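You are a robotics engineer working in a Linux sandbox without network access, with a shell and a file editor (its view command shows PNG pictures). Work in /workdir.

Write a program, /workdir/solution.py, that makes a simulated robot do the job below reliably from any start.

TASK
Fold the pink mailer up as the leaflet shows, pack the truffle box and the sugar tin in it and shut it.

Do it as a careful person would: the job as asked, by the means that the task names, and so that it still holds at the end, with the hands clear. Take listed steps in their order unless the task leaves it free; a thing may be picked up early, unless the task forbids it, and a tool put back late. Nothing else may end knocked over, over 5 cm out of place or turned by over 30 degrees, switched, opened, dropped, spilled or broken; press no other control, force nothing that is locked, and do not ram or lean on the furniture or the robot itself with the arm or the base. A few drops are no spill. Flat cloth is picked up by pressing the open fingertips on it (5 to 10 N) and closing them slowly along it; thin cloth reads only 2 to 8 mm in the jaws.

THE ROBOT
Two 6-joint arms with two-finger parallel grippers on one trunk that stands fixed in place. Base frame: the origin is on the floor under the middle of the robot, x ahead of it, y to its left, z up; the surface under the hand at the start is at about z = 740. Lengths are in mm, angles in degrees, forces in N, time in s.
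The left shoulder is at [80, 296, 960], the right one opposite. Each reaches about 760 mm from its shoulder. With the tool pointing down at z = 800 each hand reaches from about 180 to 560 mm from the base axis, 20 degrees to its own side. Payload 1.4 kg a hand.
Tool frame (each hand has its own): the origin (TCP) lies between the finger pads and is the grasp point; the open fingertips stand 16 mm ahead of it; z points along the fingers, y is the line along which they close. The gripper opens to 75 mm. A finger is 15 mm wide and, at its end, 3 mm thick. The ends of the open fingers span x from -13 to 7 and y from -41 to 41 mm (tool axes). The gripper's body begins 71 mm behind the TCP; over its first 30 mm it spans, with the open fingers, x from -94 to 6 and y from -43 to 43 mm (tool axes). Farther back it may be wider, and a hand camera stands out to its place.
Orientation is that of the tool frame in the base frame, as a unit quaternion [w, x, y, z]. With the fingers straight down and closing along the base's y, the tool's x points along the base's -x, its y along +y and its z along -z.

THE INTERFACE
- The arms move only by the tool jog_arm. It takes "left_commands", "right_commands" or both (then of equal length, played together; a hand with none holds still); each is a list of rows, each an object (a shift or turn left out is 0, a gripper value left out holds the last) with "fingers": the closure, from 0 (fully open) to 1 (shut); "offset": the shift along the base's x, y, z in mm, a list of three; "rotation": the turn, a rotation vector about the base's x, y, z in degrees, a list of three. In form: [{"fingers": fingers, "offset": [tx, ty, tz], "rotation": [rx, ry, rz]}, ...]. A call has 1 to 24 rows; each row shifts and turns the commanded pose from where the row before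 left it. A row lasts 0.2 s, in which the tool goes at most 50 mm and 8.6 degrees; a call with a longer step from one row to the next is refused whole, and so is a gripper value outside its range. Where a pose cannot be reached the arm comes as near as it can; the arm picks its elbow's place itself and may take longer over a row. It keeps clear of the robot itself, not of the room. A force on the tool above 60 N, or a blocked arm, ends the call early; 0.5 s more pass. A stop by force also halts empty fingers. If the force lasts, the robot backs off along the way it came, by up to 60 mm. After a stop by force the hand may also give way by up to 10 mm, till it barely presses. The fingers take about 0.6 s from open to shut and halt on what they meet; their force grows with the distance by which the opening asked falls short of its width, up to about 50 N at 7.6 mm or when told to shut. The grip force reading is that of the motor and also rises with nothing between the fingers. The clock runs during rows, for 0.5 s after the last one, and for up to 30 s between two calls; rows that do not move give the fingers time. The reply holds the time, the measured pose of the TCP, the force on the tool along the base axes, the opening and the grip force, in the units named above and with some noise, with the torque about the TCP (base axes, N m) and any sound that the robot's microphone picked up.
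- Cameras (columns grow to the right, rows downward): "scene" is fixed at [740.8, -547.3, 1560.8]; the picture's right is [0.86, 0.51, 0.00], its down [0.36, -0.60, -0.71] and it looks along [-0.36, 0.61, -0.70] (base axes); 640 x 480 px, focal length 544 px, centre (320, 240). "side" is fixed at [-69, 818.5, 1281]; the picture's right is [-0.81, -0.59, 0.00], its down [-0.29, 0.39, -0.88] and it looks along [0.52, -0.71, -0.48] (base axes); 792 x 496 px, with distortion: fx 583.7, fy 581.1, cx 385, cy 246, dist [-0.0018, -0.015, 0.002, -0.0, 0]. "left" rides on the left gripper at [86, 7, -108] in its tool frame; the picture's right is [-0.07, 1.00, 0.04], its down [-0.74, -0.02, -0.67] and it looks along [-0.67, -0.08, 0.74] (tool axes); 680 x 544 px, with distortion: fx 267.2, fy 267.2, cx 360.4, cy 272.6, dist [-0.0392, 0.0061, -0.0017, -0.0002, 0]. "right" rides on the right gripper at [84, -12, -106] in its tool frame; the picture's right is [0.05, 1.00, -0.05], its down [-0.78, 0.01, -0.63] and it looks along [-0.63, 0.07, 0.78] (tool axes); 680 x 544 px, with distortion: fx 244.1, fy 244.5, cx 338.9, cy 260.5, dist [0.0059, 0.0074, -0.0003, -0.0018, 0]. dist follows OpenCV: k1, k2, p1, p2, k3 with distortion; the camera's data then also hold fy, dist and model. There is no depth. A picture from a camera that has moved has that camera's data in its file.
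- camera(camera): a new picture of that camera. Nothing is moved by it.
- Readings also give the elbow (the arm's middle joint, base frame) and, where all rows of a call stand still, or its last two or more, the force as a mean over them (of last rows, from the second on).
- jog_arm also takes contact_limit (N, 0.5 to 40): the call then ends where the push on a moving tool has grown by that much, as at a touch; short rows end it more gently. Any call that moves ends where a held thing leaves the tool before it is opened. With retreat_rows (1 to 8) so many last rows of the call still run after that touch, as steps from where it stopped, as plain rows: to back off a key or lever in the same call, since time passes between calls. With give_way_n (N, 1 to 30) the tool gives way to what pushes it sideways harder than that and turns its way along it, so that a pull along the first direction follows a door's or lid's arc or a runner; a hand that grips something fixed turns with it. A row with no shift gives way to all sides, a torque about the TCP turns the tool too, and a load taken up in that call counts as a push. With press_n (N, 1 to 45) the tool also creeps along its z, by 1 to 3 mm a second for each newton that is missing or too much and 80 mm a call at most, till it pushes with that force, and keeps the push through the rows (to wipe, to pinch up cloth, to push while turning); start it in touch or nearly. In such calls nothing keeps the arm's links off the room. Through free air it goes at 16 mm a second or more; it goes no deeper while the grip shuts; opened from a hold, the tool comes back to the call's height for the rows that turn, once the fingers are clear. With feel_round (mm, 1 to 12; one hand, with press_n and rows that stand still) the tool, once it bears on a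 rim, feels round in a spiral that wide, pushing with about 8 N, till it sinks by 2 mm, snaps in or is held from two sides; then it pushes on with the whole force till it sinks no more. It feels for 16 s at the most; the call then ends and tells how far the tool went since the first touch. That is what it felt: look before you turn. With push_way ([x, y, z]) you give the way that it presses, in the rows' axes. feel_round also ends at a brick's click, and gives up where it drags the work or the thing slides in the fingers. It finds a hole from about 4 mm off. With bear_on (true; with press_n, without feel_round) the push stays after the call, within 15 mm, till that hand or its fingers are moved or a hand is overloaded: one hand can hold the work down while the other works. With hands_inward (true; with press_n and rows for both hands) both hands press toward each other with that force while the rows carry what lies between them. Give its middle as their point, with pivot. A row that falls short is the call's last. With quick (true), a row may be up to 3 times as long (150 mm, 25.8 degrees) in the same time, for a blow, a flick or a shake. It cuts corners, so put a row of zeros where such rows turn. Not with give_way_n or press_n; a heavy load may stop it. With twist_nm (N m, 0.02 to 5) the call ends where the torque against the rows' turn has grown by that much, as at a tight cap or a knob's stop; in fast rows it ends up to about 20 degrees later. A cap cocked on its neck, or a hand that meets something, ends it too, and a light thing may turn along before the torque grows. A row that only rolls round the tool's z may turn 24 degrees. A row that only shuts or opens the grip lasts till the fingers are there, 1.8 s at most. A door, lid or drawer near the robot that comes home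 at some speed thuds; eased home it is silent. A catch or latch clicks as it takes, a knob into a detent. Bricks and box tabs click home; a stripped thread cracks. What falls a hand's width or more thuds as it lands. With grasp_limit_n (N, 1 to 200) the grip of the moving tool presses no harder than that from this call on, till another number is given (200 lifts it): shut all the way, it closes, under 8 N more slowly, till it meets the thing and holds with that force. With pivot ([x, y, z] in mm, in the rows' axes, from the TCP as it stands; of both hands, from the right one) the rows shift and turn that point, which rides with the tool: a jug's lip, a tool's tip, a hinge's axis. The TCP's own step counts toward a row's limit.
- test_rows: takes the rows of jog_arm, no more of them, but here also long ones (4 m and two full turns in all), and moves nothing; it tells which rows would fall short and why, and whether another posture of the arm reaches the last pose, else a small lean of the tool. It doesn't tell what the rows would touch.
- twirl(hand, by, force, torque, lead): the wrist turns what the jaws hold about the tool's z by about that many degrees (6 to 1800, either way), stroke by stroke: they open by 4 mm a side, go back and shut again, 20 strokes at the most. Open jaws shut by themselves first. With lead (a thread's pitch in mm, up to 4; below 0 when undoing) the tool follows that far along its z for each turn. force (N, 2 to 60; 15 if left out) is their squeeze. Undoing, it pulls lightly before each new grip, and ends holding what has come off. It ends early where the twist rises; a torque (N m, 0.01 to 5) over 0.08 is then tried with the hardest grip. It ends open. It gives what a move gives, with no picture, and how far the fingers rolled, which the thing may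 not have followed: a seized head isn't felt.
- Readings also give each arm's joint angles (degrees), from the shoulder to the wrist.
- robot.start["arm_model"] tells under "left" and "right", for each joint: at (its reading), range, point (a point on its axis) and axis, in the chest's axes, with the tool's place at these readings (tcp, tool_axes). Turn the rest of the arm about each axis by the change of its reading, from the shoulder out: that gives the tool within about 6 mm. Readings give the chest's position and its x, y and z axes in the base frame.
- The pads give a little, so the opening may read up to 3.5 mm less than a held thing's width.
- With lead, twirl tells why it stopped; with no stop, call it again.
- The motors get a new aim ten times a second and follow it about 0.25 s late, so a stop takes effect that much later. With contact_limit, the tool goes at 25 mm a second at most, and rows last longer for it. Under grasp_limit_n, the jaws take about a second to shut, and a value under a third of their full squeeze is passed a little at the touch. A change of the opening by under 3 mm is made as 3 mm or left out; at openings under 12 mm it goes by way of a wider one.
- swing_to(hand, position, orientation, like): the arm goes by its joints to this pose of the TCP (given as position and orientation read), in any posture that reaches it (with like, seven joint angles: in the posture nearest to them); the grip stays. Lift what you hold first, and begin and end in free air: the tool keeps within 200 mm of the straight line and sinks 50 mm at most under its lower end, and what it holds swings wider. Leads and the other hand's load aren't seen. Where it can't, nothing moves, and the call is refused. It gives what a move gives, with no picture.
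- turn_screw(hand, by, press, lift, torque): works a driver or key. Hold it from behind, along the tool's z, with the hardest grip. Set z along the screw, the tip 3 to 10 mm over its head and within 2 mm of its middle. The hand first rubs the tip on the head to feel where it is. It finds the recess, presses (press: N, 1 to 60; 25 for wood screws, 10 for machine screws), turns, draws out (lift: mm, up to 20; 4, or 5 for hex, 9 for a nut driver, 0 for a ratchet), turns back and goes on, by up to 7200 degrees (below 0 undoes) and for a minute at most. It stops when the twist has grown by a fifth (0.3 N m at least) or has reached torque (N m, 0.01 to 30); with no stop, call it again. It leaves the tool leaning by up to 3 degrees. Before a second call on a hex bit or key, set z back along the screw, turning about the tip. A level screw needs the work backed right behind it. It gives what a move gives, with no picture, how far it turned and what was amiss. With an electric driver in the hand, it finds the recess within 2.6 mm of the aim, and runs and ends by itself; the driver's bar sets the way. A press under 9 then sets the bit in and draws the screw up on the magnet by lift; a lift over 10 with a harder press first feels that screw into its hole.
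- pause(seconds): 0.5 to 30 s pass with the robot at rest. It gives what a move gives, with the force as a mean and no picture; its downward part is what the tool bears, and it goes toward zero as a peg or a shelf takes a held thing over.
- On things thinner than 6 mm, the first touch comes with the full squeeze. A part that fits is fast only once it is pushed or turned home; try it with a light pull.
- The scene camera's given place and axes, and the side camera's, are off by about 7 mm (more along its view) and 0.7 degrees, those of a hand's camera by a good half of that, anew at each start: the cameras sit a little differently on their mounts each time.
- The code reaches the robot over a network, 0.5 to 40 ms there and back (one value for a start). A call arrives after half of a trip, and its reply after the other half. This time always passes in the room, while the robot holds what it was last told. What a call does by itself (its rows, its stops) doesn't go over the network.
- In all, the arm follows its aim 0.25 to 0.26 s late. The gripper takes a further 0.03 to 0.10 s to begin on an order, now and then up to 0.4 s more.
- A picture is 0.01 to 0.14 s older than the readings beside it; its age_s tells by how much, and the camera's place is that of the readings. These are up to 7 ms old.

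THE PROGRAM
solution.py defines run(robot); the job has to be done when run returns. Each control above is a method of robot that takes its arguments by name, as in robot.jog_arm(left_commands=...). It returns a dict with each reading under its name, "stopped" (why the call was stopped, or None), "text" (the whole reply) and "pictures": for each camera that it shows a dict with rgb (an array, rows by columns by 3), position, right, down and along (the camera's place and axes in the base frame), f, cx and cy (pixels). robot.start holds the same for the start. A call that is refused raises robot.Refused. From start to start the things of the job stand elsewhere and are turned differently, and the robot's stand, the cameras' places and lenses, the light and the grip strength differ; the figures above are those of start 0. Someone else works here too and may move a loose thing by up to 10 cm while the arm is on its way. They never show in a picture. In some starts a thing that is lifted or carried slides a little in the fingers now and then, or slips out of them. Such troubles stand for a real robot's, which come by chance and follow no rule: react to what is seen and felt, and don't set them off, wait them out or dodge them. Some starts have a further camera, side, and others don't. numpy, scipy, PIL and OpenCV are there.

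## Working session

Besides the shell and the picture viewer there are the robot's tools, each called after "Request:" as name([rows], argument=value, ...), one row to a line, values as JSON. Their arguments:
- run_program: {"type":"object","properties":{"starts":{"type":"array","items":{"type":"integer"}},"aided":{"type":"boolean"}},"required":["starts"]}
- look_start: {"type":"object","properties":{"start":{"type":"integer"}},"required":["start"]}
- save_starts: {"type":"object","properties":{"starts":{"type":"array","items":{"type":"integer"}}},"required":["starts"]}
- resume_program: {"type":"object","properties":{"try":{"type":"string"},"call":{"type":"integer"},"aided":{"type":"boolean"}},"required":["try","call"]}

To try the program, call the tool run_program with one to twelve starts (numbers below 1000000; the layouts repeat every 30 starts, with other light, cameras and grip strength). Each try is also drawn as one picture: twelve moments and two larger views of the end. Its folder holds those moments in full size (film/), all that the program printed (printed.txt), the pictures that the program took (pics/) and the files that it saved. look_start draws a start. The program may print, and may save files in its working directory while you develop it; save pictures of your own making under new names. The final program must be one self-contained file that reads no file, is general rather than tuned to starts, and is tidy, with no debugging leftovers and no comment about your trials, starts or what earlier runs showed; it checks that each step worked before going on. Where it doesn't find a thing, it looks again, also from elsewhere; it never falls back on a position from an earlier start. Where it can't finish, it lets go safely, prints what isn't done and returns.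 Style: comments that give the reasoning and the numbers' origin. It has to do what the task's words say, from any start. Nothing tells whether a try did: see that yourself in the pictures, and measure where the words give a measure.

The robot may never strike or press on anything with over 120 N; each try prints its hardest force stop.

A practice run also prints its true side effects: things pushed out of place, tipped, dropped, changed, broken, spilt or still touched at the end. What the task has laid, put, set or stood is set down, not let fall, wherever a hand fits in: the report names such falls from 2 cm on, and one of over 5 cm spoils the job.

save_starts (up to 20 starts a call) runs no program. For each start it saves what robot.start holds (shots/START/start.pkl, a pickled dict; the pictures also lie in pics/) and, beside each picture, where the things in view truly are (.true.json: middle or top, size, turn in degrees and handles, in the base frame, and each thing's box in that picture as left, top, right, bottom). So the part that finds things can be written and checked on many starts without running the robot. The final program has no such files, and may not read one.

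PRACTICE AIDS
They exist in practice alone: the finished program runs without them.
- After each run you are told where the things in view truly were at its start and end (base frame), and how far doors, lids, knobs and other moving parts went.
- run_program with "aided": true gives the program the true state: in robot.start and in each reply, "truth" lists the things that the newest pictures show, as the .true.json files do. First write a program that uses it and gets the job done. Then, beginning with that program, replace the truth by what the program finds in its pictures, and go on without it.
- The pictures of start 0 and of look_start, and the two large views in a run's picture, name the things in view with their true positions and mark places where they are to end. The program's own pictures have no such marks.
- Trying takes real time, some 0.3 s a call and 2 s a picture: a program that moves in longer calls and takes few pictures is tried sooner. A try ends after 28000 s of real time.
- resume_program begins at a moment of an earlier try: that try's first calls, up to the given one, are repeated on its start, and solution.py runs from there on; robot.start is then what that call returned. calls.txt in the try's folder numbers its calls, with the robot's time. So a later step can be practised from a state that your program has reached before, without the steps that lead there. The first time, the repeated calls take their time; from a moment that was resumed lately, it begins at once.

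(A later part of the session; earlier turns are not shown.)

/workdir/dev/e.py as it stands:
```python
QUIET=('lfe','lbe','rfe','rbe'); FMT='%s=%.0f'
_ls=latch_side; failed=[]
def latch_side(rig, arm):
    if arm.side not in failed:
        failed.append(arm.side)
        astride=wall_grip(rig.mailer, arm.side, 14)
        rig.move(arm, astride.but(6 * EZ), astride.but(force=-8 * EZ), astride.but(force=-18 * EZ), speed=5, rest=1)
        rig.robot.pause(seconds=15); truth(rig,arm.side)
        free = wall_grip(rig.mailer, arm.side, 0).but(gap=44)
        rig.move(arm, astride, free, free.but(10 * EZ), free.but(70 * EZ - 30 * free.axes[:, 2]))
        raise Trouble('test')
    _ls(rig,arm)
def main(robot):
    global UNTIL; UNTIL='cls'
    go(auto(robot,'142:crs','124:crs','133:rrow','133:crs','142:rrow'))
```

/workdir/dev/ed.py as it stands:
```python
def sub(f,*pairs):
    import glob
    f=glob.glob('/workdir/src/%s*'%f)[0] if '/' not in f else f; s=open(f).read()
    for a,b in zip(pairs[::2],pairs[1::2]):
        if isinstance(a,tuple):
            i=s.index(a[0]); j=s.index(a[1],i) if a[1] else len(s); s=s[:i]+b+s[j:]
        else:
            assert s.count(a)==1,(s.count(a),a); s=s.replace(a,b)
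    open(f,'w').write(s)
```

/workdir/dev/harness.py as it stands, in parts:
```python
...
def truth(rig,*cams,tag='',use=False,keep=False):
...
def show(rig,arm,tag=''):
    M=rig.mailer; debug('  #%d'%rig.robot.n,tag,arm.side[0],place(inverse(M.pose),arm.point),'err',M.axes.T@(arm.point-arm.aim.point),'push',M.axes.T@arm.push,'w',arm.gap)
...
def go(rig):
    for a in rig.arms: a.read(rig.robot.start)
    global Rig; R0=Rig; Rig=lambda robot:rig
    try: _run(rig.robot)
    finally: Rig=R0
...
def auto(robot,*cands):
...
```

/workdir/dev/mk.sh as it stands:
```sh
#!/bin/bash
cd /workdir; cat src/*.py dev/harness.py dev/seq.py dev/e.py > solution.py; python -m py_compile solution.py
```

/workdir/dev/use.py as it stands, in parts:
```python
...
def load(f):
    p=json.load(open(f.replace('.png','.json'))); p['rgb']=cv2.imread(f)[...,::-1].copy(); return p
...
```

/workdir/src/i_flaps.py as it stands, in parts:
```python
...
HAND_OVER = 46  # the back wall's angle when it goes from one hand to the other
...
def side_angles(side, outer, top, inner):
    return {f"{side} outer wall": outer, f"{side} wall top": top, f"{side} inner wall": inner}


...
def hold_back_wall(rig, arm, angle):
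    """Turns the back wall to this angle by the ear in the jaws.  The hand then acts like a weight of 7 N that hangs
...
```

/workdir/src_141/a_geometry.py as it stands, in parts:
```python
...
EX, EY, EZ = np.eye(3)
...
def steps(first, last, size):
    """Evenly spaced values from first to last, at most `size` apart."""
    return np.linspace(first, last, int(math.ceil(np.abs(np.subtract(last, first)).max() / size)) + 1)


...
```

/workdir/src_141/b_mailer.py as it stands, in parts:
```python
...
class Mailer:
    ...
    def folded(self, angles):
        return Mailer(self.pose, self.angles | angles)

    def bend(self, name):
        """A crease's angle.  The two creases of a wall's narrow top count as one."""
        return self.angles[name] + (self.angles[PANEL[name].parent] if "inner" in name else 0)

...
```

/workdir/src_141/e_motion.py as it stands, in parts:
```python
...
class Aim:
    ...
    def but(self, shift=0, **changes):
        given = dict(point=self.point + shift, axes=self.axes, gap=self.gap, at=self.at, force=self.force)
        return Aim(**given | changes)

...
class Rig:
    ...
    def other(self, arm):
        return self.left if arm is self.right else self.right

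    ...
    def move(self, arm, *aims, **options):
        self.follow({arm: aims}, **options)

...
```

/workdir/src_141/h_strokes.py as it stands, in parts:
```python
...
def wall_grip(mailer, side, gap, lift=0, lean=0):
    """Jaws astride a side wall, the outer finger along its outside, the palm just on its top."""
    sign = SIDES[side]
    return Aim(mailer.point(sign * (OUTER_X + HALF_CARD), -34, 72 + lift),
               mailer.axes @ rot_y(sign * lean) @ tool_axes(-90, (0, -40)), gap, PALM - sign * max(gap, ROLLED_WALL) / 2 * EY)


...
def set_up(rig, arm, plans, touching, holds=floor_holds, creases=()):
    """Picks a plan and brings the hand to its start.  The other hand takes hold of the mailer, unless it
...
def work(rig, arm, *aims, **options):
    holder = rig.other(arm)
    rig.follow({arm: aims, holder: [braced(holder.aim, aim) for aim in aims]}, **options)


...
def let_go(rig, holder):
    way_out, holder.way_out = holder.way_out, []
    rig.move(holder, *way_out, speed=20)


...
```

```bash
cd /workdir/dev; grep -n "clicks\|latched" ../src/*.py | cut -c1-170; cat > p.py <<'E'
from ed import sub
sub('i_',
('def raise_back_wall','    plans = (partial(take_over_stroke'),
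'''def pull_back_wall(rig, arm):
    plans = (partial(pull_stroke, side=arm.side, slant=slant) for slant in (0, 3, 6, 10, 14))
    start, astride, *aims = set_up(rig, arm, plans, [f"{arm.side} back ear"], partial(floor_holds, columns=(0, 20, 33, 39, 45)))
    rig.move(arm, start, astride, speed=15)
    rig.move(arm, aims[0], rest=3)
    work(rig, arm, *aims, speed=10)
    show(rig, arm); truth(rig, "scene")
    rig.mailer = rig.mailer.folded({"back wall": HAND_OVER})
    hold_back_wall(rig, arm, HAND_OVER)
    let_go(rig, rig.other(arm))


def raise_back_wall(rig, arm):
    """No hand can turn with the wall all the way, so the other one turns it half way and then hands it over.
    Leaves this hand holding it."""
    helper = rig.other(arm)
    if rig.mailer.angles["back wall"] < HAND_OVER - 6:
        pull_back_wall(rig, helper)
''',
'steps(first, max(HAND_OVER, first + 4), 5)','steps(first, HAND_OVER, 5)',
'''    heard, astride = rig.clicks, wall_grip(rig.mailer, arm.side, 14)
''','''    astride, press = wall_grip(rig.mailer, arm.side, 14), partial(palm_press, rig, arm)
''',
'''    press = partial(palm_press, rig, arm)
''','',
'if rig.clicks >= heard + 2:','if rig.clicks >= 2:',
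'if rig.clicks < heard + 2:','if rig.clicks < 2:',
'''    if rig.mailer.bend(f"{arm.side} inner wall") > 155:
''','''    if rig.mailer.angles[f"{arm.side} outer wall"] > 80:  # It only stays up if it has been rolled in.
        rig.mailer = rig.mailer.folded(side_angles(arm.side, 90, 90, 90))
''',
'''    else:
        if not rig.latched:
''','''    else:
        rig.clicks = 0
        if not rig.latched:
''')
sub('m_','and not rig.clicks:','and not (rig.clicks or rig.latched):')
E
python p.py; sed -i 's/astride.but(force=-18 \* EZ)/astride.but(force=-(18 if arm.side=="right" else 9) * EZ)/' e.py; ./mk.sh
```

```text
../src/e_motion.py:170:        self.clicks, self.latched, self.attempt = 0, [], 0
../src/e_motion.py:182:        self.clicks += reply["text"].count("click")
../src/i_flaps.py:382:    heard, astride = rig.clicks, wall_grip(rig.mailer, arm.side, 14)
../src/i_flaps.py:395:        if rig.clicks >= heard + 2:
../src/i_flaps.py:399:    if rig.clicks < heard + 2:
../src/i_flaps.py:401:    rig.latched.append(arm.side)
../src/i_flaps.py:413:        holds = wall_holds if rig.latched else floor_holds
../src/i_flaps.py:416:        if not rig.latched:
../src/i_flaps.py:421:    if holder.side in rig.latched:  # Now that the walls are square, the first side's top can be pressed level.
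../src/j1_goods.py:145:    if len(rig.latched) == 2 and inside and PANEL["base"].beyond(place(inverse(rig.mailer.pose), good.middle)) < 30:
../src/m_job.py:40:        yield Step(f"close the {arm.side} side", partial(close_side, rig, arm), partial(rig.latched.count, arm.side),
../src/m_job.py:56:        if arm.aim.gap == 0 and rig.mailer.angles["back wall"] > 70 and not rig.clicks:
../src/m_job.py:99:            unsettled = rig.mailer.angles["lid"] < 20 and not (unsettled and rig.latched)
```

Request:
resume_program(try="133_start54", call=319, aided=true)

```text
start 54: the program ran to its end; ended at 951 s after 160 calls; force stops 0; side effects: none; picture: runs/149_start54/film.png
truly, at the start (base frame, mm): pink mailer middle [446.0, 158.0, 749.0], turned -55.0 degrees; truffle box middle [333.0, 479.0, 759.0], turned 171.0 degrees; pink mailer inside top [449.0, 160.0, 751.0], turned -55.0 degrees; sugar tin middle [567.0, -209.0, 758.0], turned -154.0 degrees; pink mailer left wall top middle [351.0, 291.0, 749.0], turned to -0.0 degrees (shut 90.0, open 0.0); pink mailer left outer wall middle [372.0, 261.0, 749.0], turned to -0.0 degrees (shut 90.0, open 0.0); pink mailer left inner wall middle [330.0, 321.0, 749.0], turned to -0.0 degrees (shut 90.0, open 0.0); pink mailer left front ear middle [304.0, 200.0, 749.0], turned to -0.0 degrees (shut 90.0, open 0.0); pink mailer left back ear middle [453.0, 306.0, 749.0], turned to 0.0 degrees (shut 90.0, open 0.0); battery middle [460.0, -374.0, 763.0], turned -119.0 degrees; battery rest middle [477.0, -384.0, 756.0], turned -119.0 degrees; battery middle [496.0, -394.0, 763.0], turned -119.0 degrees; pink mailer front wall middle [371.0, 105.0, 749.0], turned to 0.0 degrees (shut 90.0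, open 0.0); pink mailer back wall middle [522.0, 212.0, 749.0], turned to -0.0 degrees (shut 90.0, open 0.0); pink mailer left lid wing middle [534.0, 352.0, 749.0], turned to 0.0 degrees (shut 90.0, open 0.0); pink mailer lid middle [595.0, 265.0, 749.0], turned to -0.0 degrees (shut 90.0, open 0.0)
truly, at the end (base frame, mm): pink mailer middle [432.0, 6.0, 749.0], turned -89.0 degrees; truffle box middle [333.0, 479.0, 759.0], turned 171.0 degrees; pink mailer inside top [436.0, 6.0, 751.0], turned -89.0 degrees; sugar tin middle [567.0, -209.0, 758.0], turned -154.0 degrees; pink mailer left wall top middle [429.0, 96.0, 816.0], turned to 94.6 degrees (shut 90.0, open 0.0); pink mailer right wall top middle [434.0, -84.0, 816.0], turned to 90.9 degrees (shut 90.0, open 0.0); pink mailer right lid wing middle [495.0, -100.0, 874.0], turned to 0.5 degrees (shut 90.0, open 0.0); pink mailer left front ear middle [396.0, 95.0, 782.0], turned to 89.5 degrees (shut 90.0, open 0.0); pink mailer left outer wall middle [429.0, 99.0, 783.0], turned to 89.6 degrees (shut 90.0, open 0.0); pink mailer left inner wall middle [430.0, 92.0, 783.0], turned to 84.8 degrees (shut 90.0, open 0.0); pink mailer left lid wing middle [489.0, 114.0, 874.0], turned to 0.6 degrees (shut 90.0, open 0.0); pink mailer right inner wall middle [434.0, -81.0, 783.0], turned to 88.5 degrees (shut 90.0, open 0.0); pink mailer right outer wall middle [434.0, -88.0, 783.0], turned to 89.6 degrees (shut 90.0, open 0.0); pink mailer right front ear middle [401.0, -85.0, 782.0], turned to 89.5 degrees (shut 90.0, open 0.0); pink mailer right back ear middle [467.0, -83.0, 782.0], turned to 89.5 degrees (shut 90.0, open 0.0); pink mailer lid middle [492.0, 7.0, 874.0], turned to 0.1 degrees (shut 90.0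, open 0.0)
truly, parts that move: pink mailer left wall top turns from 90 (shut) to 0 (open) degrees: -0 at the start, -0 to 95 on the way, 94.6 at the end; pink mailer left outer wall turns from 90 (shut) to 0 (open) degrees: -0 at the start, -0 to 90.5 on the way, 89.6 at the end; pink mailer left inner wall turns from 90 (shut) to 0 (open) degrees: -0 at the start, -0 to 123.4 on the way, 84.8 at the end; pink mailer left front ear turns from 90 (shut) to 0 (open) degrees: -0 at the start, -0 to 90 on the way, 89.5 at the end; pink mailer left back ear turns from 90 (shut) to 0 (open) degrees: 0 at the start, 0 to 91.6 on the way, 89.5 at the end; pink mailer front wall turns from 90 (shut) to 0 (open) degrees: 0 at the start, 0 to 92.1 on the way, 88.9 at the end; pink mailer back wall turns from 90 (shut) to 0 (open) degrees: -0 at the start, -0 to 89.1 on the way, 89.1 at the end; pink mailer left lid wing turns from 90 (shut) to 0 (open) degrees: 0 at the start, 0 to 0.7 on the way, 0.6 at the end
Could not close the right side: test.
Could not close the left side: test.
```

```bash
cd /workdir/runs; for r in 149*; do echo $r; sed -n '/TROUBLE test/,$p' $r/log.txt | grep -v "near\|hold " | cut -c1-150 | head -70; done
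```

```text
149_start54
TROUBLE test go run do_job act close_side latch_side
 #363 TRUE [421, 3, 749] -89 bw=88 low=49 lwt=3 liw=32 row=52 rwt=33 riw=71
 #365 l [-46. 10.5 44.9] err [-1. 1.5 -0.1] push [0.3 -0. -5.8] w 1.9
 #366 TRUE [420, 4, 749] -91 bw=53 low=49 lwt=3 liw=32 row=52 rwt=33 riw=71
#378 look lr [419.5 1.8] -89.8 fw=87(-0) bw=44(+0) row=51(-1) riw=98(-6)
== close the right side 1
 travel l -0 ends 25 11 at 39/40 11 l own [-24 59 43 73 -1 -24]
#383 look lr [419.8 1.3] -89.8 bw=44(-0)
 #389 l [-45.4 5.6 42.7] err [-0.4 -1.4 -2.3] push [-0. 0.4 -6.2] w 2.2
 #390 TRUE [420, 3, 749] -90 fw=87 bw=44 low=49 lwt=3 liw=32 row=51 riw=71
 #393 l [-45.6 19.4 42.7] err [-0.6 -1.6 -2.3] push [-0.6 -0.9 -5.9] w 2.2
 #394 TRUE [418, 4, 749] -90 fw=87 bw=88 low=49 lwt=3 liw=32
 travel r -2 ends 30 13 at 23/25 -3 l lbe f(-10,3); 8 l liw h(-6,-68); 9 r riw f(5,14)
#397 look r [418.2 3.1] -90.1 bw=88(-0)
back wall 87.78973918595848
 #398 TRUE [418, 4, 749] -90 fw=87 bw=88 low=49 lwt=3 liw=32 row=51 rwt=33 riw=71
 room 3 set_up
 ('0', '-6 l lbe f(2,-4)') [-43.3 22.4] [-0. 7.1 -7. ]
#403 look r [417. 3.9] -90.2 row=49(-2)
 #405 r [86. 5.3 17.3] err [-0.2 -0.7 -1.6] push [0. -0.4 -1.6] w 8.1
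 #406 TRUE [417, 5, 749] -90 fw=87 bw=88 low=49 lwt=3 liw=32 row=90 rwt=56 riw=124
 #409 TRUE [418, 6, 749] -90 fw=87 bw=88 low=49 lwt=3 liw=32 row=90 rwt=72 riw=108
 #410 heard: click, click
 #411 r [53.6 -41.5 66. ] err [-0.4 -3.5 -2.5] push [-1. 2.5 -41.3] w 14.9
 #412 TRUE [418, 5, 749] -89 fw=88 bw=88 low=49 lwt=3 liw=32 row=90 rwt=95 riw=86
stopped in row 18 (right hand): the held thing left the tool; the commanded pose is now the measured one [0.1, 0.6, -0.7] [-0.3, 0.9, 1.1]
 #414 r [81.6 -39.3 66.4] err [-0.9 -1.3 -2.1] push [-1.1 2.8 -42.3] w 14.3
 #415 TRUE [420, 6, 749] -88 bw=88 low=49 lwt=3 liw=32 row=90 rwt=94 riw=86
#421 look rl [417.9 -0.9] -87.7 l=-3(+0)
 #422 TRUE [419, 0, 749] -88 fw=88 low=49 lwt=3 liw=32 row=90 rwt=93 riw=86
== close the left side 0
 room 3 set_up
 ('0', '-4 r riw f(4,9); -3 r rwt f(-4,-48); -2 r row f(-10,3)') [94.8 -34. ] [0. 6.4 -7.7]
#427 look lr [418.2 -1.4] -87.7 low=47(-2)
 #432 l [-89.6 4.6 24.8] err [-3.5 -1.4 5.9] push [2.1 4.1 -8.7] w 8.4
 #433 TRUE [424, 3, 749] -88 fw=88 bw=88 low=90 lwt=56 liw=123 row=90 rwt=93 riw=87
 #436 TRUE [425, 2, 749] -88 fw=88 bw=88 low=90 lwt=57 liw=118 row=90 rwt=93 riw=87
TROUBLE test go run do_job act close_side latch_side
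 #438 TRUE [423, 7, 751] -87 1 fw=88 bw=88 low=52 lwt=32 liw=70 row=90 rwt=93 riw=87
#451 look lr [423.2 4. ] -87.4 fw=88(-0) bw=90(+0) low=49(-3) liw=105(+2)
== close the left side 1
 room 3 set_up
 ('0', '-4 r riw f(-3,-43); -3 r rwt f(-4,-48); -2 r row f(-1,14)') [94.8 -34. ] [0. 6.4 -7.7]
#456 look lr [422.9 3.1] -87.5 low=49(-2)
 #461 l [-86.5 4. 18.7] err [-0.3 -2. -0.2] push [0.4 1.1 -3.4] w 8.4
 #462 TRUE [424, 4, 749] -87 fw=89 bw=88 low=90 lwt=56 liw=123 row=90 rwt=92 riw=88
 #465 TRUE [425, 4, 749] -88 fw=89 bw=88 low=90 lwt=58 liw=122 row=90 rwt=92 riw=88
 #467 l [-50.5 -43.9 65.7] err [3.5 -5.9 -2.8] push [0.3 3.7 -39.3] w 14.9
 #468 TRUE [425, 4, 749] -88 fw=89 bw=88 low=90 lwt=69 liw=110 row=90 rwt=92 riw=88
stopped in row 18 (left hand): the held thing left the tool; the commanded pose is now the measured one [-0.1, -1.0, 3.1] [0.4, 0.4, -0.3]
 #470 heard: click, click
 #470 l [-79.8 -39.9 63.2] err [2.7 -1.9 -5.3] push [0.5 2.6 -37.9] w 13.9
 #471 TRUE [428, 4, 749] -88 fw=89 bw=89 low=90 lwt=95 liw=85 row=90 rwt=92 riw=88
#478 look lr [430.2 5.3] -88.7 l=-1(-1)
 #479 TRUE [432, 6, 749] -89 low=90 lwt=95 liw=85 row=90 rwt=91 riw=88
```

```bash
cd /workdir/dev; cat > p.py <<'E'
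from ed import sub
sub('i_',
('    rig.move(arm, astride.but(6 * EZ), astride.but(force=-8 * EZ), speed=5, rest=1)','        if rig.clicks >= 2'),
'''    resting = astride.but(force=-8 * EZ)
    rig.move(arm, astride.but(6 * EZ), resting, press(18, 10), speed=5, rest=3)
    for force, cant in ((40, 22), (42, 26), (44, 16), (46, 24), (46, 12)):
        truth(rig, arm.side)
        if rig.clicks < 2:
            rig.move(arm, resting, wall_grip(rig.mailer, arm.side, 0).but(force=resting.force), rest=2)
            rig.move(arm, press(cant, cant).but(gap=0), press(cant, cant), speed=12, rest=2)
        truth(rig, arm.side)
        # As the cant eases, so does the fingers' friction, and the top gets the whole load.
        rig.move(arm, press(cant + 8, cant), *(press(force, less) for less in np.linspace(cant, 8, 12)), speed=10, rest=4)
        show(rig, arm); truth(rig, arm.side)
''',
'rig.move(arm, astride, free, free.but(10 * EZ)','rig.move(arm, resting, astride, free, free.but(10 * EZ)')
E
python p.py; sed -n '/^def latch_side/,/^def astride/p' ../src/i_flaps.py | tail -24; cat > e.py <<'E'
QUIET=('lfe','lbe','rfe','rbe')
def main(robot):
    global UNTIL; UNTIL='cls'
    go(auto(robot,'142:crs','124:crs','133:rrow','133:crs','142:rrow'))
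E
./mk.sh
```

```text
    if not 5 < arm.gap < 15:
        raise Trouble(f"the {arm.side} wall has not rolled in")
    astride, press = wall_grip(rig.mailer, arm.side, 14), partial(palm_press, rig, arm)
    resting = astride.but(force=-8 * EZ)
    rig.move(arm, astride.but(6 * EZ), resting, press(18, 10), speed=5, rest=3)
    for force, cant in ((40, 22), (42, 26), (44, 16), (46, 24), (46, 12)):
        truth(rig, arm.side)
        if rig.clicks < 2:
            rig.move(arm, resting, wall_grip(rig.mailer, arm.side, 0).but(force=resting.force), rest=2)
            rig.move(arm, press(cant, cant).but(gap=0), press(cant, cant), speed=12, rest=2)
        truth(rig, arm.side)
        # As the cant eases, so does the fingers' friction, and the top gets the whole load.
        rig.move(arm, press(cant + 8, cant), *(press(force, less) for less in np.linspace(cant, 8, 12)), speed=10, rest=4)
        show(rig, arm); truth(rig, arm.side)
        if rig.clicks >= 2:
            break
    free = wall_grip(rig.mailer, arm.side, 0).but(gap=44)
    rig.move(arm, resting, astride, free, free.but(10 * EZ), free.but(70 * EZ - 30 * free.axes[:, 2]))
    if rig.clicks < 2:
        raise Trouble(f"the tabs of the {arm.side} wall did not click")
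    rig.latched.append(arm.side)


def astride_stroke(mailer, side):
```

Request:
resume_program(try="133_start54", call=319, aided=true)

```text
start 54: the program ran to its end; ended at 748 s after 76 calls; force stops 0; side effects: none; picture: runs/150_start54/film.png
truly, at the start (base frame, mm): pink mailer middle [446.0, 158.0, 749.0], turned -55.0 degrees; truffle box middle [333.0, 479.0, 759.0], turned 171.0 degrees; pink mailer inside top [449.0, 160.0, 751.0], turned -55.0 degrees; sugar tin middle [567.0, -209.0, 758.0], turned -154.0 degrees; pink mailer left wall top middle [351.0, 291.0, 749.0], turned to -0.0 degrees (shut 90.0, open 0.0); pink mailer left outer wall middle [372.0, 261.0, 749.0], turned to -0.0 degrees (shut 90.0, open 0.0); pink mailer left inner wall middle [330.0, 321.0, 749.0], turned to -0.0 degrees (shut 90.0, open 0.0); pink mailer left front ear middle [304.0, 200.0, 749.0], turned to -0.0 degrees (shut 90.0, open 0.0); pink mailer left back ear middle [453.0, 306.0, 749.0], turned to 0.0 degrees (shut 90.0, open 0.0); battery middle [460.0, -374.0, 763.0], turned -119.0 degrees; battery rest middle [477.0, -384.0, 756.0], turned -119.0 degrees; battery middle [496.0, -394.0, 763.0], turned -119.0 degrees; pink mailer front wall middle [371.0, 105.0, 749.0], turned to 0.0 degrees (shut 90.0, open 0.0); pink mailer back wall middle [522.0, 212.0, 749.0], turned to -0.0 degrees (shut 90.0, open 0.0); pink mailer left lid wing middle [534.0, 352.0, 749.0], turned to 0.0 degrees (shut 90.0, open 0.0); pink mailer lid middle [595.0, 265.0, 749.0], turned to -0.0 degrees (shut 90.0, open 0.0)
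truly, at the end (base frame, mm): pink mailer middle [427.0, -4.0, 749.0], turned -88.0 degrees; truffle box middle [333.0, 479.0, 759.0], turned 171.0 degrees; sugar tin middle [567.0, -209.0, 758.0], turned -154.0 degrees; pink mailer right wall top middle [430.0, -94.0, 816.0], turned to 91.3 degrees (shut 90.0, open 0.0); pink mailer left wall top middle [425.0, 86.0, 816.0], turned to 93.8 degrees (shut 90.0, open 0.0); pink mailer left lid wing middle [484.0, 105.0, 874.0], turned to 0.6 degrees (shut 90.0, open 0.0); pink mailer right lid wing middle [490.0, -109.0, 874.0], turned to 0.5 degrees (shut 90.0, open 0.0); pink mailer right inner wall middle [429.0, -90.0, 783.0], turned to 88.1 degrees (shut 90.0, open 0.0); pink mailer right outer wall middle [430.0, -97.0, 783.0], turned to 89.6 degrees (shut 90.0, open 0.0); pink mailer left outer wall middle [424.0, 90.0, 783.0], turned to 89.6 degrees (shut 90.0, open 0.0); pink mailer left inner wall middle [425.0, 83.0, 783.0], turned to 85.6 degrees (shut 90.0, open 0.0); pink mailer right front ear middle [397.0, -95.0, 782.0], turned to 89.5 degrees (shut 90.0, open 0.0); pink mailer left front ear middle [392.0, 85.0, 782.0], turned to 89.5 degrees (shut 90.0, open 0.0); pink mailer left back ear middle [458.0, 87.0, 782.0], turned to 89.5 degrees (shut 90.0, open 0.0); pink mailer lid middle [487.0, -2.0, 874.0], turned to 0.0 degrees (shut 90.0, open 0.0); pink mailer front wall middle [368.0, -5.0, 783.0], turned to 89.3 degrees (shut 90.0, open 0.0)
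truly, parts that move: pink mailer left wall top turns from 90 (shut) to 0 (open) degrees: -0 at the start, -0 to 94.9 on the way, 93.8 at the end; pink mailer left outer wall turns from 90 (shut) to 0 (open) degrees: -0 at the start, -0 to 90.5 on the way, 89.6 at the end; pink mailer left inner wall turns from 90 (shut) to 0 (open) degrees: -0 at the start, -0 to 124.9 on the way, 85.6 at the end; pink mailer left front ear turns from 90 (shut) to 0 (open) degrees: -0 at the start, -0 to 90 on the way, 89.5 at the end; pink mailer left back ear turns from 90 (shut) to 0 (open) degrees: 0 at the start, 0 to 90.4 on the way, 89.5 at the end; pink mailer front wall turns from 90 (shut) to 0 (open) degrees: 0 at the start, 0 to 92.1 on the way, 89.3 at the end; pink mailer back wall turns from 90 (shut) to 0 (open) degrees: -0 at the start, -0 to 89.2 on the way, 89.2 at the end; pink mailer left lid wing turns from 90 (shut) to 0 (open) degrees: 0 at the start, 0 to 0.7 on the way, 0.6 at the end
```

```bash
cd /workdir/runs; for r in 150*; do echo $r; sed -n '/look r .*row=/,$p' $r/log.txt | grep -v "near\|hold " | cut -c1-150 | head -70; done
```

```text
150_start54
#355 look r [420.2 3.1] -89.9 row=49(+0)
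 #357 r [86.5 10.5 29.5] err [0.4 4.5 10.7] push [-1.4 2.9 -8.2] w 8.7
 #358 TRUE [421, 3, 749] -90 bw=88 low=50 lwt=3 liw=32 row=90 rwt=53 riw=125
 #360 TRUE [423, 3, 749] -89 bw=88 low=50 lwt=3 liw=32 row=90 rwt=69 riw=110
 #362 heard: click, click
 #363 TRUE [423, 2, 749] -88 bw=88 low=49 lwt=3 liw=32 row=90 rwt=92 riw=88
 #364 r [76.1 -35.2 67.5] err [1.1 2.8 -1. ] push [-1.8 1.2 -41.8] w 13.0
 #365 TRUE [423, 2, 749] -88 bw=88 low=49 lwt=3 liw=32 row=90 rwt=94 riw=86
#370 look rl [422.1 0.5] -88.1 l=-3(-3)
 #371 TRUE [423, 1, 749] -88 fw=88 low=49 lwt=3 liw=32 row=90 rwt=93 riw=86
== close the left side 0
 room 3 set_up
 ('0', '-4 r riw f(-2,-38); -3 r rwt f(-4,-48); -2 r row f(-27,-18)') [94.8 -34. ] [0. 6.4 -7.7]
#376 look lr [422.4 -0.9] -88.1 low=48(-2)
 #381 l [-88. 11.4 30. ] err [-1.9 5.4 11.2] push [2. 3.3 -8.4] w 8.4
 #382 TRUE [425, 1, 749] -89 fw=88 bw=88 low=90 lwt=54 liw=125 row=90 rwt=92 riw=88
 #383 heard: click, click
 #384 TRUE [427, 0, 749] -89 fw=88 bw=88 low=90 lwt=81 liw=99 row=90 rwt=92 riw=88
 #385 TRUE [427, 0, 749] -89 fw=88 bw=88 low=90 lwt=81 liw=99 row=90 rwt=92 riw=88
 #387 l [-73.8 -37.6 63. ] err [1.2 0.4 -5.5] push [1.1 1.3 -38.8] w 13.9
 #388 TRUE [427, 0, 749] -89 fw=88 bw=88 low=90 lwt=95 liw=86 row=90 rwt=92 riw=88
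#394 look lr [425.6 -4.5] -88.4 l=-1(-1)
 #395 TRUE [427, -4, 749] -88 fw=89 low=90 lwt=94 liw=86 row=90 rwt=91 riw=88
```

```bash
cd /workdir/dev; echo 'def main(robot): go(Rig(Wrap(robot)))' > e.py; ./mk.sh; cp -r ../src ../src_150; df -h /workdir | tail -1
```

```text
/dev/vda        252G   21G   61G  26% /
```

Request:
run_program(starts=[73,77,79,82,85,87,71,74,102,111,135,108], aided=true)

```text
start 73: the program ran to its end; ended at 1073 s after 600 calls; force stops 0; side effects: none; picture: runs/151_start73/film.png
truly, at the start (base frame, mm): pink mailer middle [412.0, 200.0, 737.0], turned -68.0 degrees; truffle box middle [496.0, 504.0, 747.0], turned 157.0 degrees; pink mailer inside top [416.0, 202.0, 738.0], turned -68.0 degrees; sugar tin middle [649.0, -118.0, 744.0], turned -13.0 degrees; copper post middle [240.0, 666.0, 766.0], turned -37.0 degrees; copper post middle [281.0, 595.0, 766.0], turned -32.0 degrees; battery middle [482.0, -380.0, 750.0], turned -73.0 degrees; battery rest middle [501.0, -375.0, 743.0], turned -73.0 degrees; battery middle [520.0, -369.0, 750.0], turned -73.0 degrees; copper post middle [249.0, 780.0, 766.0], turned 69.0 degrees; copper post middle [179.0, 807.0, 766.0], turned -10.0 degrees; marquee heart middle [599.0, -525.0, 748.0], turned -87.0 degrees; napkin holder middle [435.0, 789.0, 750.0], turned -75.0 degrees; pink mailer left inner wall middle [336.0, 385.0, 737.0], turned to -0.0 degrees (shut 90.0, open 0.0); white globe middle [663.0, -269.0, 760.0], turned 14.0 degrees; white globe middle [649.0, -212.0, 760.0], turned 14.0 degrees
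truly, at the end (base frame, mm): pink mailer middle [414.0, -2.0, 737.0], turned -91.0 degrees; truffle box middle [447.0, 2.0, 750.0], turned 89.0 degrees; pink mailer inside top [418.0, -2.0, 738.0], turned -91.0 degrees; sugar tin middle [396.0, -16.0, 747.0], turned -99.0 degrees; battery middle [482.0, -380.0, 750.0], turned -73.0 degrees; battery rest middle [501.0, -375.0, 743.0], turned -73.0 degrees; battery middle [520.0, -369.0, 750.0], turned -73.0 degrees; pink mailer right wall top middle [413.0, -92.0, 804.0], turned to 93.4 degrees (shut 90.0, open 0.0); pink mailer left wall top middle [415.0, 88.0, 804.0], turned to 93.7 degrees (shut 90.0, open 0.0); pink mailer right front ear middle [380.0, -91.0, 769.0], turned to 89.5 degrees (shut 90.0, open 0.0); pink mailer right outer wall middle [412.0, -95.0, 771.0], turned to 89.6 degrees (shut 90.0, open 0.0); pink mailer left front ear middle [382.0, 89.0, 769.0], turned to 89.5 degrees (shut 90.0, open 0.0); copper post middle [281.0, 595.0, 766.0], turned -32.0 degrees; pink mailer left outer wall middle [415.0, 92.0, 771.0], turned to 89.6 degrees (shut 90.0, open 0.0); pink mailer right inner wall middle [413.0, -88.0, 771.0], turned to 86.0 degrees (shut 90.0, open 0.0); pink mailer right lid wing middle [414.0, -80.0, 777.0], turned to 99.8 degrees (shut 90.0, open 0.0)
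truly, parts that move: pink mailer left inner wall turns from 90 (shut) to 0 (open) degrees: -0 at the start, -0 to 110 on the way, 85.6 at the end; pink mailer left wall top turns from 90 (shut) to 0 (open) degrees: -0 at the start, -0.1 to 98.3 on the way, 93.7 at the end; pink mailer left outer wall turns from 90 (shut) to 0 (open) degrees: -0 at the start, -0 to 90.4 on the way, 89.6 at the end; pink mailer left front ear turns from 90 (shut) to 0 (open) degrees: -0 at the start, -77 to 149.9 on the way, 89.5 at the end; pink mailer left back ear turns from 90 (shut) to 0 (open) degrees: 0 at the start, 0 to 148.9 on the way, 89.5 at the end; pink mailer front wall turns from 90 (shut) to 0 (open) degrees: 0 at the start, 0 to 160.8 on the way, 89.4 at the end; pink mailer back wall turns from 90 (shut) to 0 (open) degrees: -0 at the start, -1.2 to 91.1 on the way, 90.8 at the end; pink mailer left lid wing turns from 90 (shut) to 0 (open) degrees: 0 at the start, -0.5 to 172 on the way, 101.8 at the end
The mailer is folded, packed and shut.

start 77: the program ran to its end; ended at 1035 s after 563 calls; force stops 0; side effects: none; picture: runs/151_start77/film.png
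truly, at the start (base frame, mm): pink mailer middle [425.0, -119.0, 748.0], turned -86.0 degrees; truffle box middle [401.0, 232.0, 758.0], turned 136.0 degrees; pink mailer inside top [429.0, -119.0, 750.0], turned -86.0 degrees; sugar tin middle [613.0, -315.0, 757.0], turned -106.0 degrees; pink mailer left front ear middle [326.0, -10.0, 748.0], turned to -0.0 degrees (shut 90.0, open 0.0); pink mailer right front ear middle [343.0, -242.0, 748.0], turned to -0.0 degrees (shut 90.0, open 0.0); pink mailer left wall top middle [413.0, 44.0, 748.0], turned to -0.0 degrees (shut 90.0, open 0.0); pink mailer left inner wall middle [410.0, 80.0, 748.0], turned to -0.0 degrees (shut 90.0, open 0.0); pink mailer left outer wall middle [416.0, 7.0, 748.0], turned to -0.0 degrees (shut 90.0, open 0.0); pink mailer right outer wall middle [434.0, -246.0, 748.0], turned to -0.0 degrees (shut 90.0, open 0.0); pink mailer front wall middle [333.0, -126.0, 748.0], turned to 0.0 degrees (shut 90.0, open 0.0); pink mailer right wall top middle [437.0, -283.0, 748.0], turned to 0.0 degrees (shut 90.0, open 0.0); pink mailer right inner wall middle [440.0, -319.0, 748.0], turned to 0.0 degrees (shut 90.0, open 0.0); pink mailer left back ear middle [507.0, 3.0, 748.0], turned to 0.0 degrees (shut 90.0, open 0.0); pink mailer right back ear middle [525.0, -229.0, 748.0], turned to 0.0 degrees (shut 90.0, open 0.0); pink mailer back wall middle [517.0, -113.0, 748.0], turned to -0.0 degrees (shut 90.0, open 0.0)
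truly, at the end (base frame, mm): pink mailer middle [425.0, 1.0, 748.0], turned -89.0 degrees; truffle box middle [458.0, 4.0, 761.0], turned 91.0 degrees; pink mailer inside top [429.0, 1.0, 750.0], turned -89.0 degrees; sugar tin middle [404.0, -16.0, 760.0], turned -103.0 degrees; copper post middle [375.0, 338.0, 778.0], turned -56.0 degrees; copper post middle [344.0, 439.0, 778.0], turned 16.0 degrees; copper post middle [337.0, 502.0, 778.0], turned -30.0 degrees; copper post middle [416.0, 551.0, 778.0], turned -34.0 degrees; pink mailer left wall top middle [423.0, 91.0, 815.0], turned to 93.7 degrees (shut 90.0, open 0.0); pink mailer right wall top middle [427.0, -89.0, 815.0], turned to 93.3 degrees (shut 90.0, open 0.0); pink mailer left front ear middle [390.0, 90.0, 781.0], turned to 89.5 degrees (shut 90.0, open 0.0); pink mailer right front ear middle [394.0, -90.0, 781.0], turned to 89.5 degrees (shut 90.0, open 0.0); pink mailer left outer wall middle [423.0, 94.0, 782.0], turned to 89.6 degrees (shut 90.0, open 0.0); pink mailer right outer wall middle [427.0, -93.0, 782.0], turned to 89.6 degrees (shut 90.0, open 0.0); pink mailer left inner wall middle [423.0, 87.0, 782.0], turned to 85.6 degrees (shut 90.0, open 0.0); pink mailer right inner wall middle [427.0, -86.0, 782.0], turned to 86.0 degrees (shut 90.0, open 0.0)
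truly, parts that move: pink mailer left front ear turns from 90 (shut) to 0 (open) degrees: -0 at the start, -77 to 149.6 on the way, 89.5 at the end; pink mailer right front ear turns from 90 (shut) to 0 (open) degrees: -0 at the start, -77 to 149.4 on the way, 89.5 at the end; pink mailer left wall top turns from 90 (shut) to 0 (open) degrees: -0 at the start, -0.1 to 94.8 on the way, 93.7 at the end; pink mailer left inner wall turns from 90 (shut) to 0 (open) degrees: -0 at the start, -0 to 123.6 on the way, 85.6 at the end; pink mailer left outer wall turns from 90 (shut) to 0 (open) degrees: -0 at the start, -0 to 90.4 on the way, 89.6 at the end; pink mailer right outer wall turns from 90 (shut) to 0 (open) degrees: -0 at the start, -0.2 to 90.5 on the way, 89.6 at the end; pink mailer front wall turns from 90 (shut) to 0 (open) degrees: 0 at the start, 0 to 160.8 on the way, 89.4 at the end; pink mailer right wall top turns from 90 (shut) to 0 (open) degrees: 0 at the start, 0 to 94.9 on the way, 93.3 at the end
The mailer is folded, packed and shut.

start 79: the program ran to its end; ended at 1034 s after 573 calls; force stops 0; side effects: none; picture: runs/151_start79/film.png
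truly, at the start (base frame, mm): pink mailer middle [485.0, -52.0, 741.0], turned -122.0 degrees; truffle box middle [491.0, 223.0, 751.0], turned 176.0 degrees; pink mailer inside top [488.0, -54.0, 742.0], turned -122.0 degrees; sugar tin middle [465.0, -319.0, 749.0], turned 62.0 degrees; copper post middle [479.0, 471.0, 770.0], turned -50.0 degrees; copper post middle [501.0, 550.0, 770.0], turned 25.0 degrees; copper post middle [534.0, 502.0, 770.0], turned -16.0 degrees; battery middle [258.0, -553.0, 755.0], turned -112.0 degrees; copper post middle [498.0, 345.0, 770.0], turned -65.0 degrees; battery middle [297.0, -569.0, 755.0], turned -112.0 degrees; battery rest middle [277.0, -561.0, 747.0], turned -112.0 degrees; white globe middle [397.0, -532.0, 765.0], turned 18.0 degrees; white globe middle [416.0, -590.0, 765.0], turned 18.0 degrees; white globe middle [455.0, -512.0, 765.0], turned 18.0 degrees; globe holder middle [436.0, -551.0, 745.0], turned -72.0 degrees; white globe middle [474.0, -570.0, 765.0], turned 18.0 degrees
truly, at the end (base frame, mm): pink mailer middle [418.0, -11.0, 741.0], turned -92.0 degrees; truffle box middle [452.0, -10.0, 754.0], turned 88.0 degrees; pink mailer inside top [422.0, -11.0, 742.0], turned -92.0 degrees; sugar tin middle [402.0, -24.0, 752.0], turned 62.0 degrees; copper post middle [498.0, 345.0, 770.0], turned -65.0 degrees; copper post middle [479.0, 471.0, 770.0], turned -50.0 degrees; white globe middle [397.0, -532.0, 765.0], turned 18.0 degrees; white globe middle [455.0, -512.0, 765.0], turned 18.0 degrees; pink mailer right wall top middle [415.0, -101.0, 808.0], turned to 92.1 degrees (shut 90.0, open 0.0); battery middle [258.0, -553.0, 755.0], turned -112.0 degrees; battery middle [297.0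, -569.0, 755.0], turned -112.0 degrees; pink mailer right front ear middle [382.0, -100.0, 773.0], turned to 89.5 degrees (shut 90.0, open 0.0); battery rest middle [277.0, -561.0, 747.0], turned -112.0 degrees; pink mailer right outer wall middle [415.0, -105.0, 775.0], turned to 89.6 degrees (shut 90.0, open 0.0); pink mailer left wall top middle [422.0, 79.0, 808.0], turned to 93.7 degrees (shut 90.0, open 0.0); pink mailer right inner wall middle [415.0, -97.0, 775.0], turned to 87.3 degrees (shut 90.0, open 0.0)
truly, parts that move: pink mailer right inner wall turns from 90 (shut) to 0 (open) degrees: 0 at the start, 0 to 119.6 on the way, 87.3 at the end; pink mailer right wall top turns from 90 (shut) to 0 (open) degrees: 0 at the start, 0 to 94.1 on the way, 92.1 at the end; pink mailer right outer wall turns from 90 (shut) to 0 (open) degrees: -0 at the start, -0 to 90.4 on the way, 89.6 at the end; pink mailer right back ear turns from 90 (shut) to 0 (open) degrees: 0 at the start, 0 to 155 on the way, 89.5 at the end; pink mailer left front ear turns from 90 (shut) to 0 (open) degrees: -0 at the start, -24.3 to 149.8 on the way, 89.5 at the end; pink mailer left outer wall turns from 90 (shut) to 0 (open) degrees: -0 at the start, -0 to 90.4 on the way, 89.6 at the end; pink mailer front wall turns from 90 (shut) to 0 (open) degrees: 0 at the start, 0 to 145.2 on the way, 89.4 at the end; pink mailer left wall top turns from 90 (shut) to 0 (open) degrees: -0 at the start, -0 to 95 on the way, 93.7 at the end
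The mailer is folded, packed and shut.

start 82: the program ran to its end; ended at 1054 s after 579 calls; force stops 0; side effects: none; picture: runs/151_start82/film.png
truly, at the start (base frame, mm): pink mailer middle [360.0, -45.0, 742.0], turned -123.0 degrees; truffle box middle [605.0, 130.0, 751.0], turned -99.0 degrees; pink mailer inside top [363.0, -47.0, 743.0], turned -123.0 degrees; sugar tin middle [360.0, -307.0, 749.0], turned 114.0 degrees; copper post middle [338.0, 412.0, 771.0], turned 0.0 degrees; copper post middle [364.0, 464.0, 771.0], turned -46.0 degrees; copper post middle [338.0, 348.0, 771.0], turned -9.0 degrees; pink mailer right back ear middle [372.0, -192.0, 742.0], turned to 0.0 degrees (shut 90.0, open 0.0); copper post middle [347.0, 583.0, 771.0], turned -8.0 degrees; pink mailer right inner wall middle [250.0, -212.0, 742.0], turned to 0.0 degrees (shut 90.0, open 0.0); pink mailer right wall top middle [270.0, -182.0, 742.0], turned to 0.0 degrees (shut 90.0, open 0.0); pink mailer right lid wing middle [455.0, -235.0, 742.0], turned to 0.0 degrees (shut 90.0, open 0.0); pink mailer right outer wall middle [290.0, -151.0, 742.0], turned to -0.0 degrees (shut 90.0, open 0.0); pink mailer back wall middle [437.0, -95.0, 742.0], turned to -0.0 degrees (shut 90.0, open 0.0); pink mailer lid middle [513.0, -145.0, 742.0], turned to -0.0 degrees (shut 90.0, open 0.0); pink mailer right front ear middle [220.0, -92.0, 742.0], turned to -0.0 degrees (shut 90.0, open 0.0)
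truly, at the end (base frame, mm): pink mailer middle [413.0, 5.0, 742.0], turned -92.0 degrees; truffle box middle [447.0, 9.0, 754.0], turned 88.0 degrees; pink mailer inside top [417.0, 5.0, 743.0], turned -92.0 degrees; sugar tin middle [393.0, -5.0, 752.0], turned 113.0 degrees; copper post middle [338.0, 348.0, 771.0], turned -9.0 degrees; copper post middle [338.0, 412.0, 771.0], turned 0.0 degrees; copper post middle [364.0, 464.0, 771.0], turned -46.0 degrees; white globe middle [425.0, -514.0, 765.0], turned 34.0 degrees; white globe middle [375.0, -547.0, 765.0], turned 34.0 degrees; pink mailer left wall top middle [417.0, 95.0, 808.0], turned to 93.9 degrees (shut 90.0, open 0.0); copper post middle [347.0, 583.0, 771.0], turned -8.0 degrees; pink mailer left front ear middle [384.0, 97.0, 774.0], turned to 89.5 degrees (shut 90.0, open 0.0); pink mailer right wall top middle [410.0, -85.0, 809.0], turned to 93.0 degrees (shut 90.0, open 0.0); globe holder middle [417.0, -555.0, 746.0], turned -56.0 degrees; pink mailer left outer wall middle [417.0, 99.0, 775.0], turned to 89.6 degrees (shut 90.0, open 0.0); white globe middle [458.0, -564.0, 765.0], turned 34.0 degrees
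truly, parts that move: pink mailer right back ear turns from 90 (shut) to 0 (open) degrees: 0 at the start, 0 to 152.4 on the way, 89.5 at the end; pink mailer right inner wall turns from 90 (shut) to 0 (open) degrees: 0 at the start, 0 to 124 on the way, 86.3 at the end; pink mailer right wall top turns from 90 (shut) to 0 (open) degrees: 0 at the start, 0 to 94.9 on the way, 93 at the end; pink mailer right lid wing turns from 90 (shut) to 0 (open) degrees: 0 at the start, 0 to 170.3 on the way, 100.6 at the end; pink mailer right outer wall turns from 90 (shut) to 0 (open) degrees: -0 at the start, -0 to 90.5 on the way, 89.6 at the end; pink mailer back wall turns from 90 (shut) to 0 (open) degrees: -0 at the start, -1.5 to 91.1 on the way, 90.8 at the end; pink mailer lid turns from 90 (shut) to 0 (open) degrees: -0 at the start, -26.5 to 91.5 on the way, 91.5 at the end; pink mailer right front ear turns from 90 (shut) to 0 (open) degrees: -0 at the start, -75.9 to 150.6 on the way, 89.5 at the end
The mailer is folded, packed and shut.

start 85: the program ran to its end; ended at 1101 s after 623 calls; force stops 0; side effects: none; picture: runs/151_start85/film.png
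truly, at the start (base frame, mm): pink mailer middle [451.0, -92.0, 747.0], turned -39.0 degrees; truffle box middle [552.0, 294.0, 757.0], turned -79.0 degrees; pink mailer inside top [454.0, -89.0, 749.0], turned -39.0 degrees; sugar tin middle [380.0, -268.0, 755.0], turned -132.0 degrees; pink mailer left inner wall middle [296.0, 35.0, 747.0], turned to 0.0 degrees (shut 90.0, open 0.0); pink mailer left wall top middle [324.0, 12.0, 747.0], turned to 0.0 degrees (shut 90.0, open 0.0); pink mailer left back ear middle [419.0, 53.0, 747.0], turned to 0.0 degrees (shut 90.0, open 0.0); pink mailer left outer wall middle [353.0, -11.0, 747.0], turned to -0.0 degrees (shut 90.0, open 0.0); pink mailer left lid wing middle [485.0, 118.0, 747.0], turned to 0.0 degrees (shut 90.0, open 0.0); pink mailer front wall middle [393.0, -163.0, 747.0], turned to 0.0 degrees (shut 90.0, open 0.0); pink mailer left front ear middle [303.0, -89.0, 747.0], turned to -0.0 degrees (shut 90.0, open 0.0); white globe middle [389.0, -389.0, 771.0], turned -52.0 degrees; pink mailer back wall middle [510.0, -20.0, 747.0], turned to -0.0 degrees (shut 90.0, open 0.0); pink mailer right front ear middle [483.0, -236.0, 747.0], turned to -0.0 degrees (shut 90.0, open 0.0); white globe middle [342.0, -427.0, 771.0], turned -52.0 degrees; pink mailer lid middle [567.0, 50.0, 747.0], turned to -0.0 degrees (shut 90.0, open 0.0)
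truly, at the end (base frame, mm): pink mailer middle [413.0, 6.0, 747.0], turned -93.0 degrees; truffle box middle [448.0, 9.0, 760.0], turned -93.0 degrees; pink mailer inside top [417.0, 5.0, 749.0], turned -93.0 degrees; sugar tin middle [399.0, -10.0, 758.0], turned -154.0 degrees; white globe middle [389.0, -389.0, 771.0], turned -52.0 degrees; white globe middle [342.0, -427.0, 771.0], turned -52.0 degrees; white globe middle [427.0, -437.0, 771.0], turned -52.0 degrees; battery middle [247.0, -420.0, 761.0], turned -62.0 degrees; globe holder middle [384.0, -432.0, 752.0], turned -142.0 degrees; white globe middle [379.0, -474.0, 771.0], turned -52.0 degrees; battery rest middle [229.0, -430.0, 754.0], turned -62.0 degrees; battery middle [211.0, -439.0, 761.0], turned -62.0 degrees; pink mailer left wall top middle [417.0, 96.0, 814.0], turned to 94.0 degrees (shut 90.0, open 0.0); pink mailer right wall top middle [409.0, -84.0, 814.0], turned to 93.6 degrees (shut 90.0, open 0.0); pink mailer left front ear middle [384.0, 97.0, 780.0], turned to 89.5 degrees (shut 90.0, open 0.0); pink mailer left outer wall middle [418.0, 99.0, 781.0], turned to 89.6 degrees (shut 90.0, open 0.0)
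truly, parts that move: pink mailer left inner wall turns from 90 (shut) to 0 (open) degrees: 0 at the start, 0 to 112.5 on the way, 85.4 at the end; pink mailer left wall top turns from 90 (shut) to 0 (open) degrees: 0 at the start, 0 to 94.8 on the way, 94 at the end; pink mailer left back ear turns from 90 (shut) to 0 (open) degrees: 0 at the start, 0 to 158.3 on the way, 89.6 at the end; pink mailer left outer wall turns from 90 (shut) to 0 (open) degrees: -0 at the start, -0 to 90.4 on the way, 89.6 at the end; pink mailer left lid wing turns from 90 (shut) to 0 (open) degrees: 0 at the start, 0 to 170.6 on the way, 100.9 at the end; pink mailer front wall turns from 90 (shut) to 0 (open) degrees: 0 at the start, 0 to 153.8 on the way, 89.4 at the end; pink mailer left front ear turns from 90 (shut) to 0 (open) degrees: -0 at the start, -54.3 to 149.9 on the way, 89.5 at the end; pink mailer back wall turns from 90 (shut) to 0 (open) degrees: -0 at the start, -1.2 to 91.1 on the way, 90.8 at the end
The mailer is folded, packed and shut.

start 87: the program ran to its end; ended at 1146 s after 661 calls; force stops 0; side effects: none; picture: runs/151_start87/film.png
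truly, at the start (base frame, mm): pink mailer middle [405.0, 88.0, 740.0], turned -82.0 degrees; truffle box middle [471.0, 417.0, 749.0], turned -113.0 degrees; pink mailer inside top [409.0, 88.0, 741.0], turned -82.0 degrees; sugar tin middle [490.0, -221.0, 747.0], turned 97.0 degrees; white globe middle [468.0, -446.0, 763.0], turned 36.0 degrees; battery middle [314.0, -525.0, 752.0], turned -88.0 degrees; battery middle [275.0, -526.0, 752.0], turned -88.0 degrees; battery rest middle [294.0, -525.0, 745.0], turned -88.0 degrees; white globe middle [502.0, -493.0, 763.0], turned 36.0 degrees; white globe middle [515.0, -412.0, 763.0], turned 36.0 degrees; globe holder middle [508.0, -452.0, 744.0], turned -54.0 degrees; copper post middle [262.0, 584.0, 769.0], turned 34.0 degrees; copper post middle [325.0, 518.0, 769.0], turned 9.0 degrees; white globe middle [549.0, -459.0, 763.0], turned 36.0 degrees; copper post middle [312.0, 603.0, 769.0], turned 14.0 degrees; copper post middle [259.0, 661.0, 769.0], turned -12.0 degrees
truly, at the end (base frame, mm): pink mailer middle [419.0, -3.0, 740.0], turned -94.0 degrees; truffle box middle [452.0, -5.0, 752.0], turned 86.0 degrees; sugar tin middle [401.0, -16.0, 750.0], turned 96.0 degrees; white globe middle [468.0, -446.0, 763.0], turned 36.0 degrees; copper post middle [325.0, 518.0, 769.0], turned 9.0 degrees; white globe middle [515.0, -412.0, 763.0], turned 36.0 degrees; battery middle [314.0, -525.0, 752.0], turned -88.0 degrees; battery middle [275.0, -526.0, 752.0], turned -88.0 degrees; battery rest middle [294.0, -525.0, 745.0], turned -88.0 degrees; white globe middle [502.0, -493.0, 763.0], turned 36.0 degrees; globe holder middle [508.0, -452.0, 744.0], turned -54.0 degrees; pink mailer right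 wall top middle [413.0, -93.0, 806.0], turned to 93.4 degrees (shut 90.0, open 0.0); pink mailer left wall top middle [425.0, 87.0, 806.0], turned to 93.7 degrees (shut 90.0, open 0.0); white globe middle [549.0, -459.0, 763.0], turned 36.0 degrees; copper post middle [262.0, 584.0, 769.0], turned 34.0 degrees; pink mailer right outer wall middle [413.0, -96.0, 773.0], turned to 89.6 degrees (shut 90.0, open 0.0)
truly, parts that move: pink mailer left inner wall turns from 90 (shut) to 0 (open) degrees: -0 at the start, -0 to 125.3 on the way, 85.7 at the end; pink mailer left wall top turns from 90 (shut) to 0 (open) degrees: -0 at the start, -0 to 95 on the way, 93.7 at the end; pink mailer left outer wall turns from 90 (shut) to 0 (open) degrees: -0 at the start, -0 to 90.5 on the way, 89.6 at the end; pink mailer left front ear turns from 90 (shut) to 0 (open) degrees: -0 at the start, -74.1 to 149.7 on the way, 89.5 at the end; pink mailer left back ear turns from 90 (shut) to 0 (open) degrees: 0 at the start, 0 to 154 on the way, 89.6 at the end; pink mailer front wall turns from 90 (shut) to 0 (open) degrees: 0 at the start, 0 to 159.9 on the way, 89.4 at the end; pink mailer back wall turns from 90 (shut) to 0 (open) degrees: -0 at the start, -0.3 to 91.2 on the way, 90.8 at the end; pink mailer right outer wall turns from 90 (shut) to 0 (open) degrees: -0 at the start, -0 to 90.5 on the way, 89.6 at the end
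not done: tuck in the lid l=57 tf=58
The mailer is folded, packed and shut.

start 71: the program ran to its end; ended at 1054 s after 594 calls; force stops 0; side effects: none; picture: runs/151_start71/film.png
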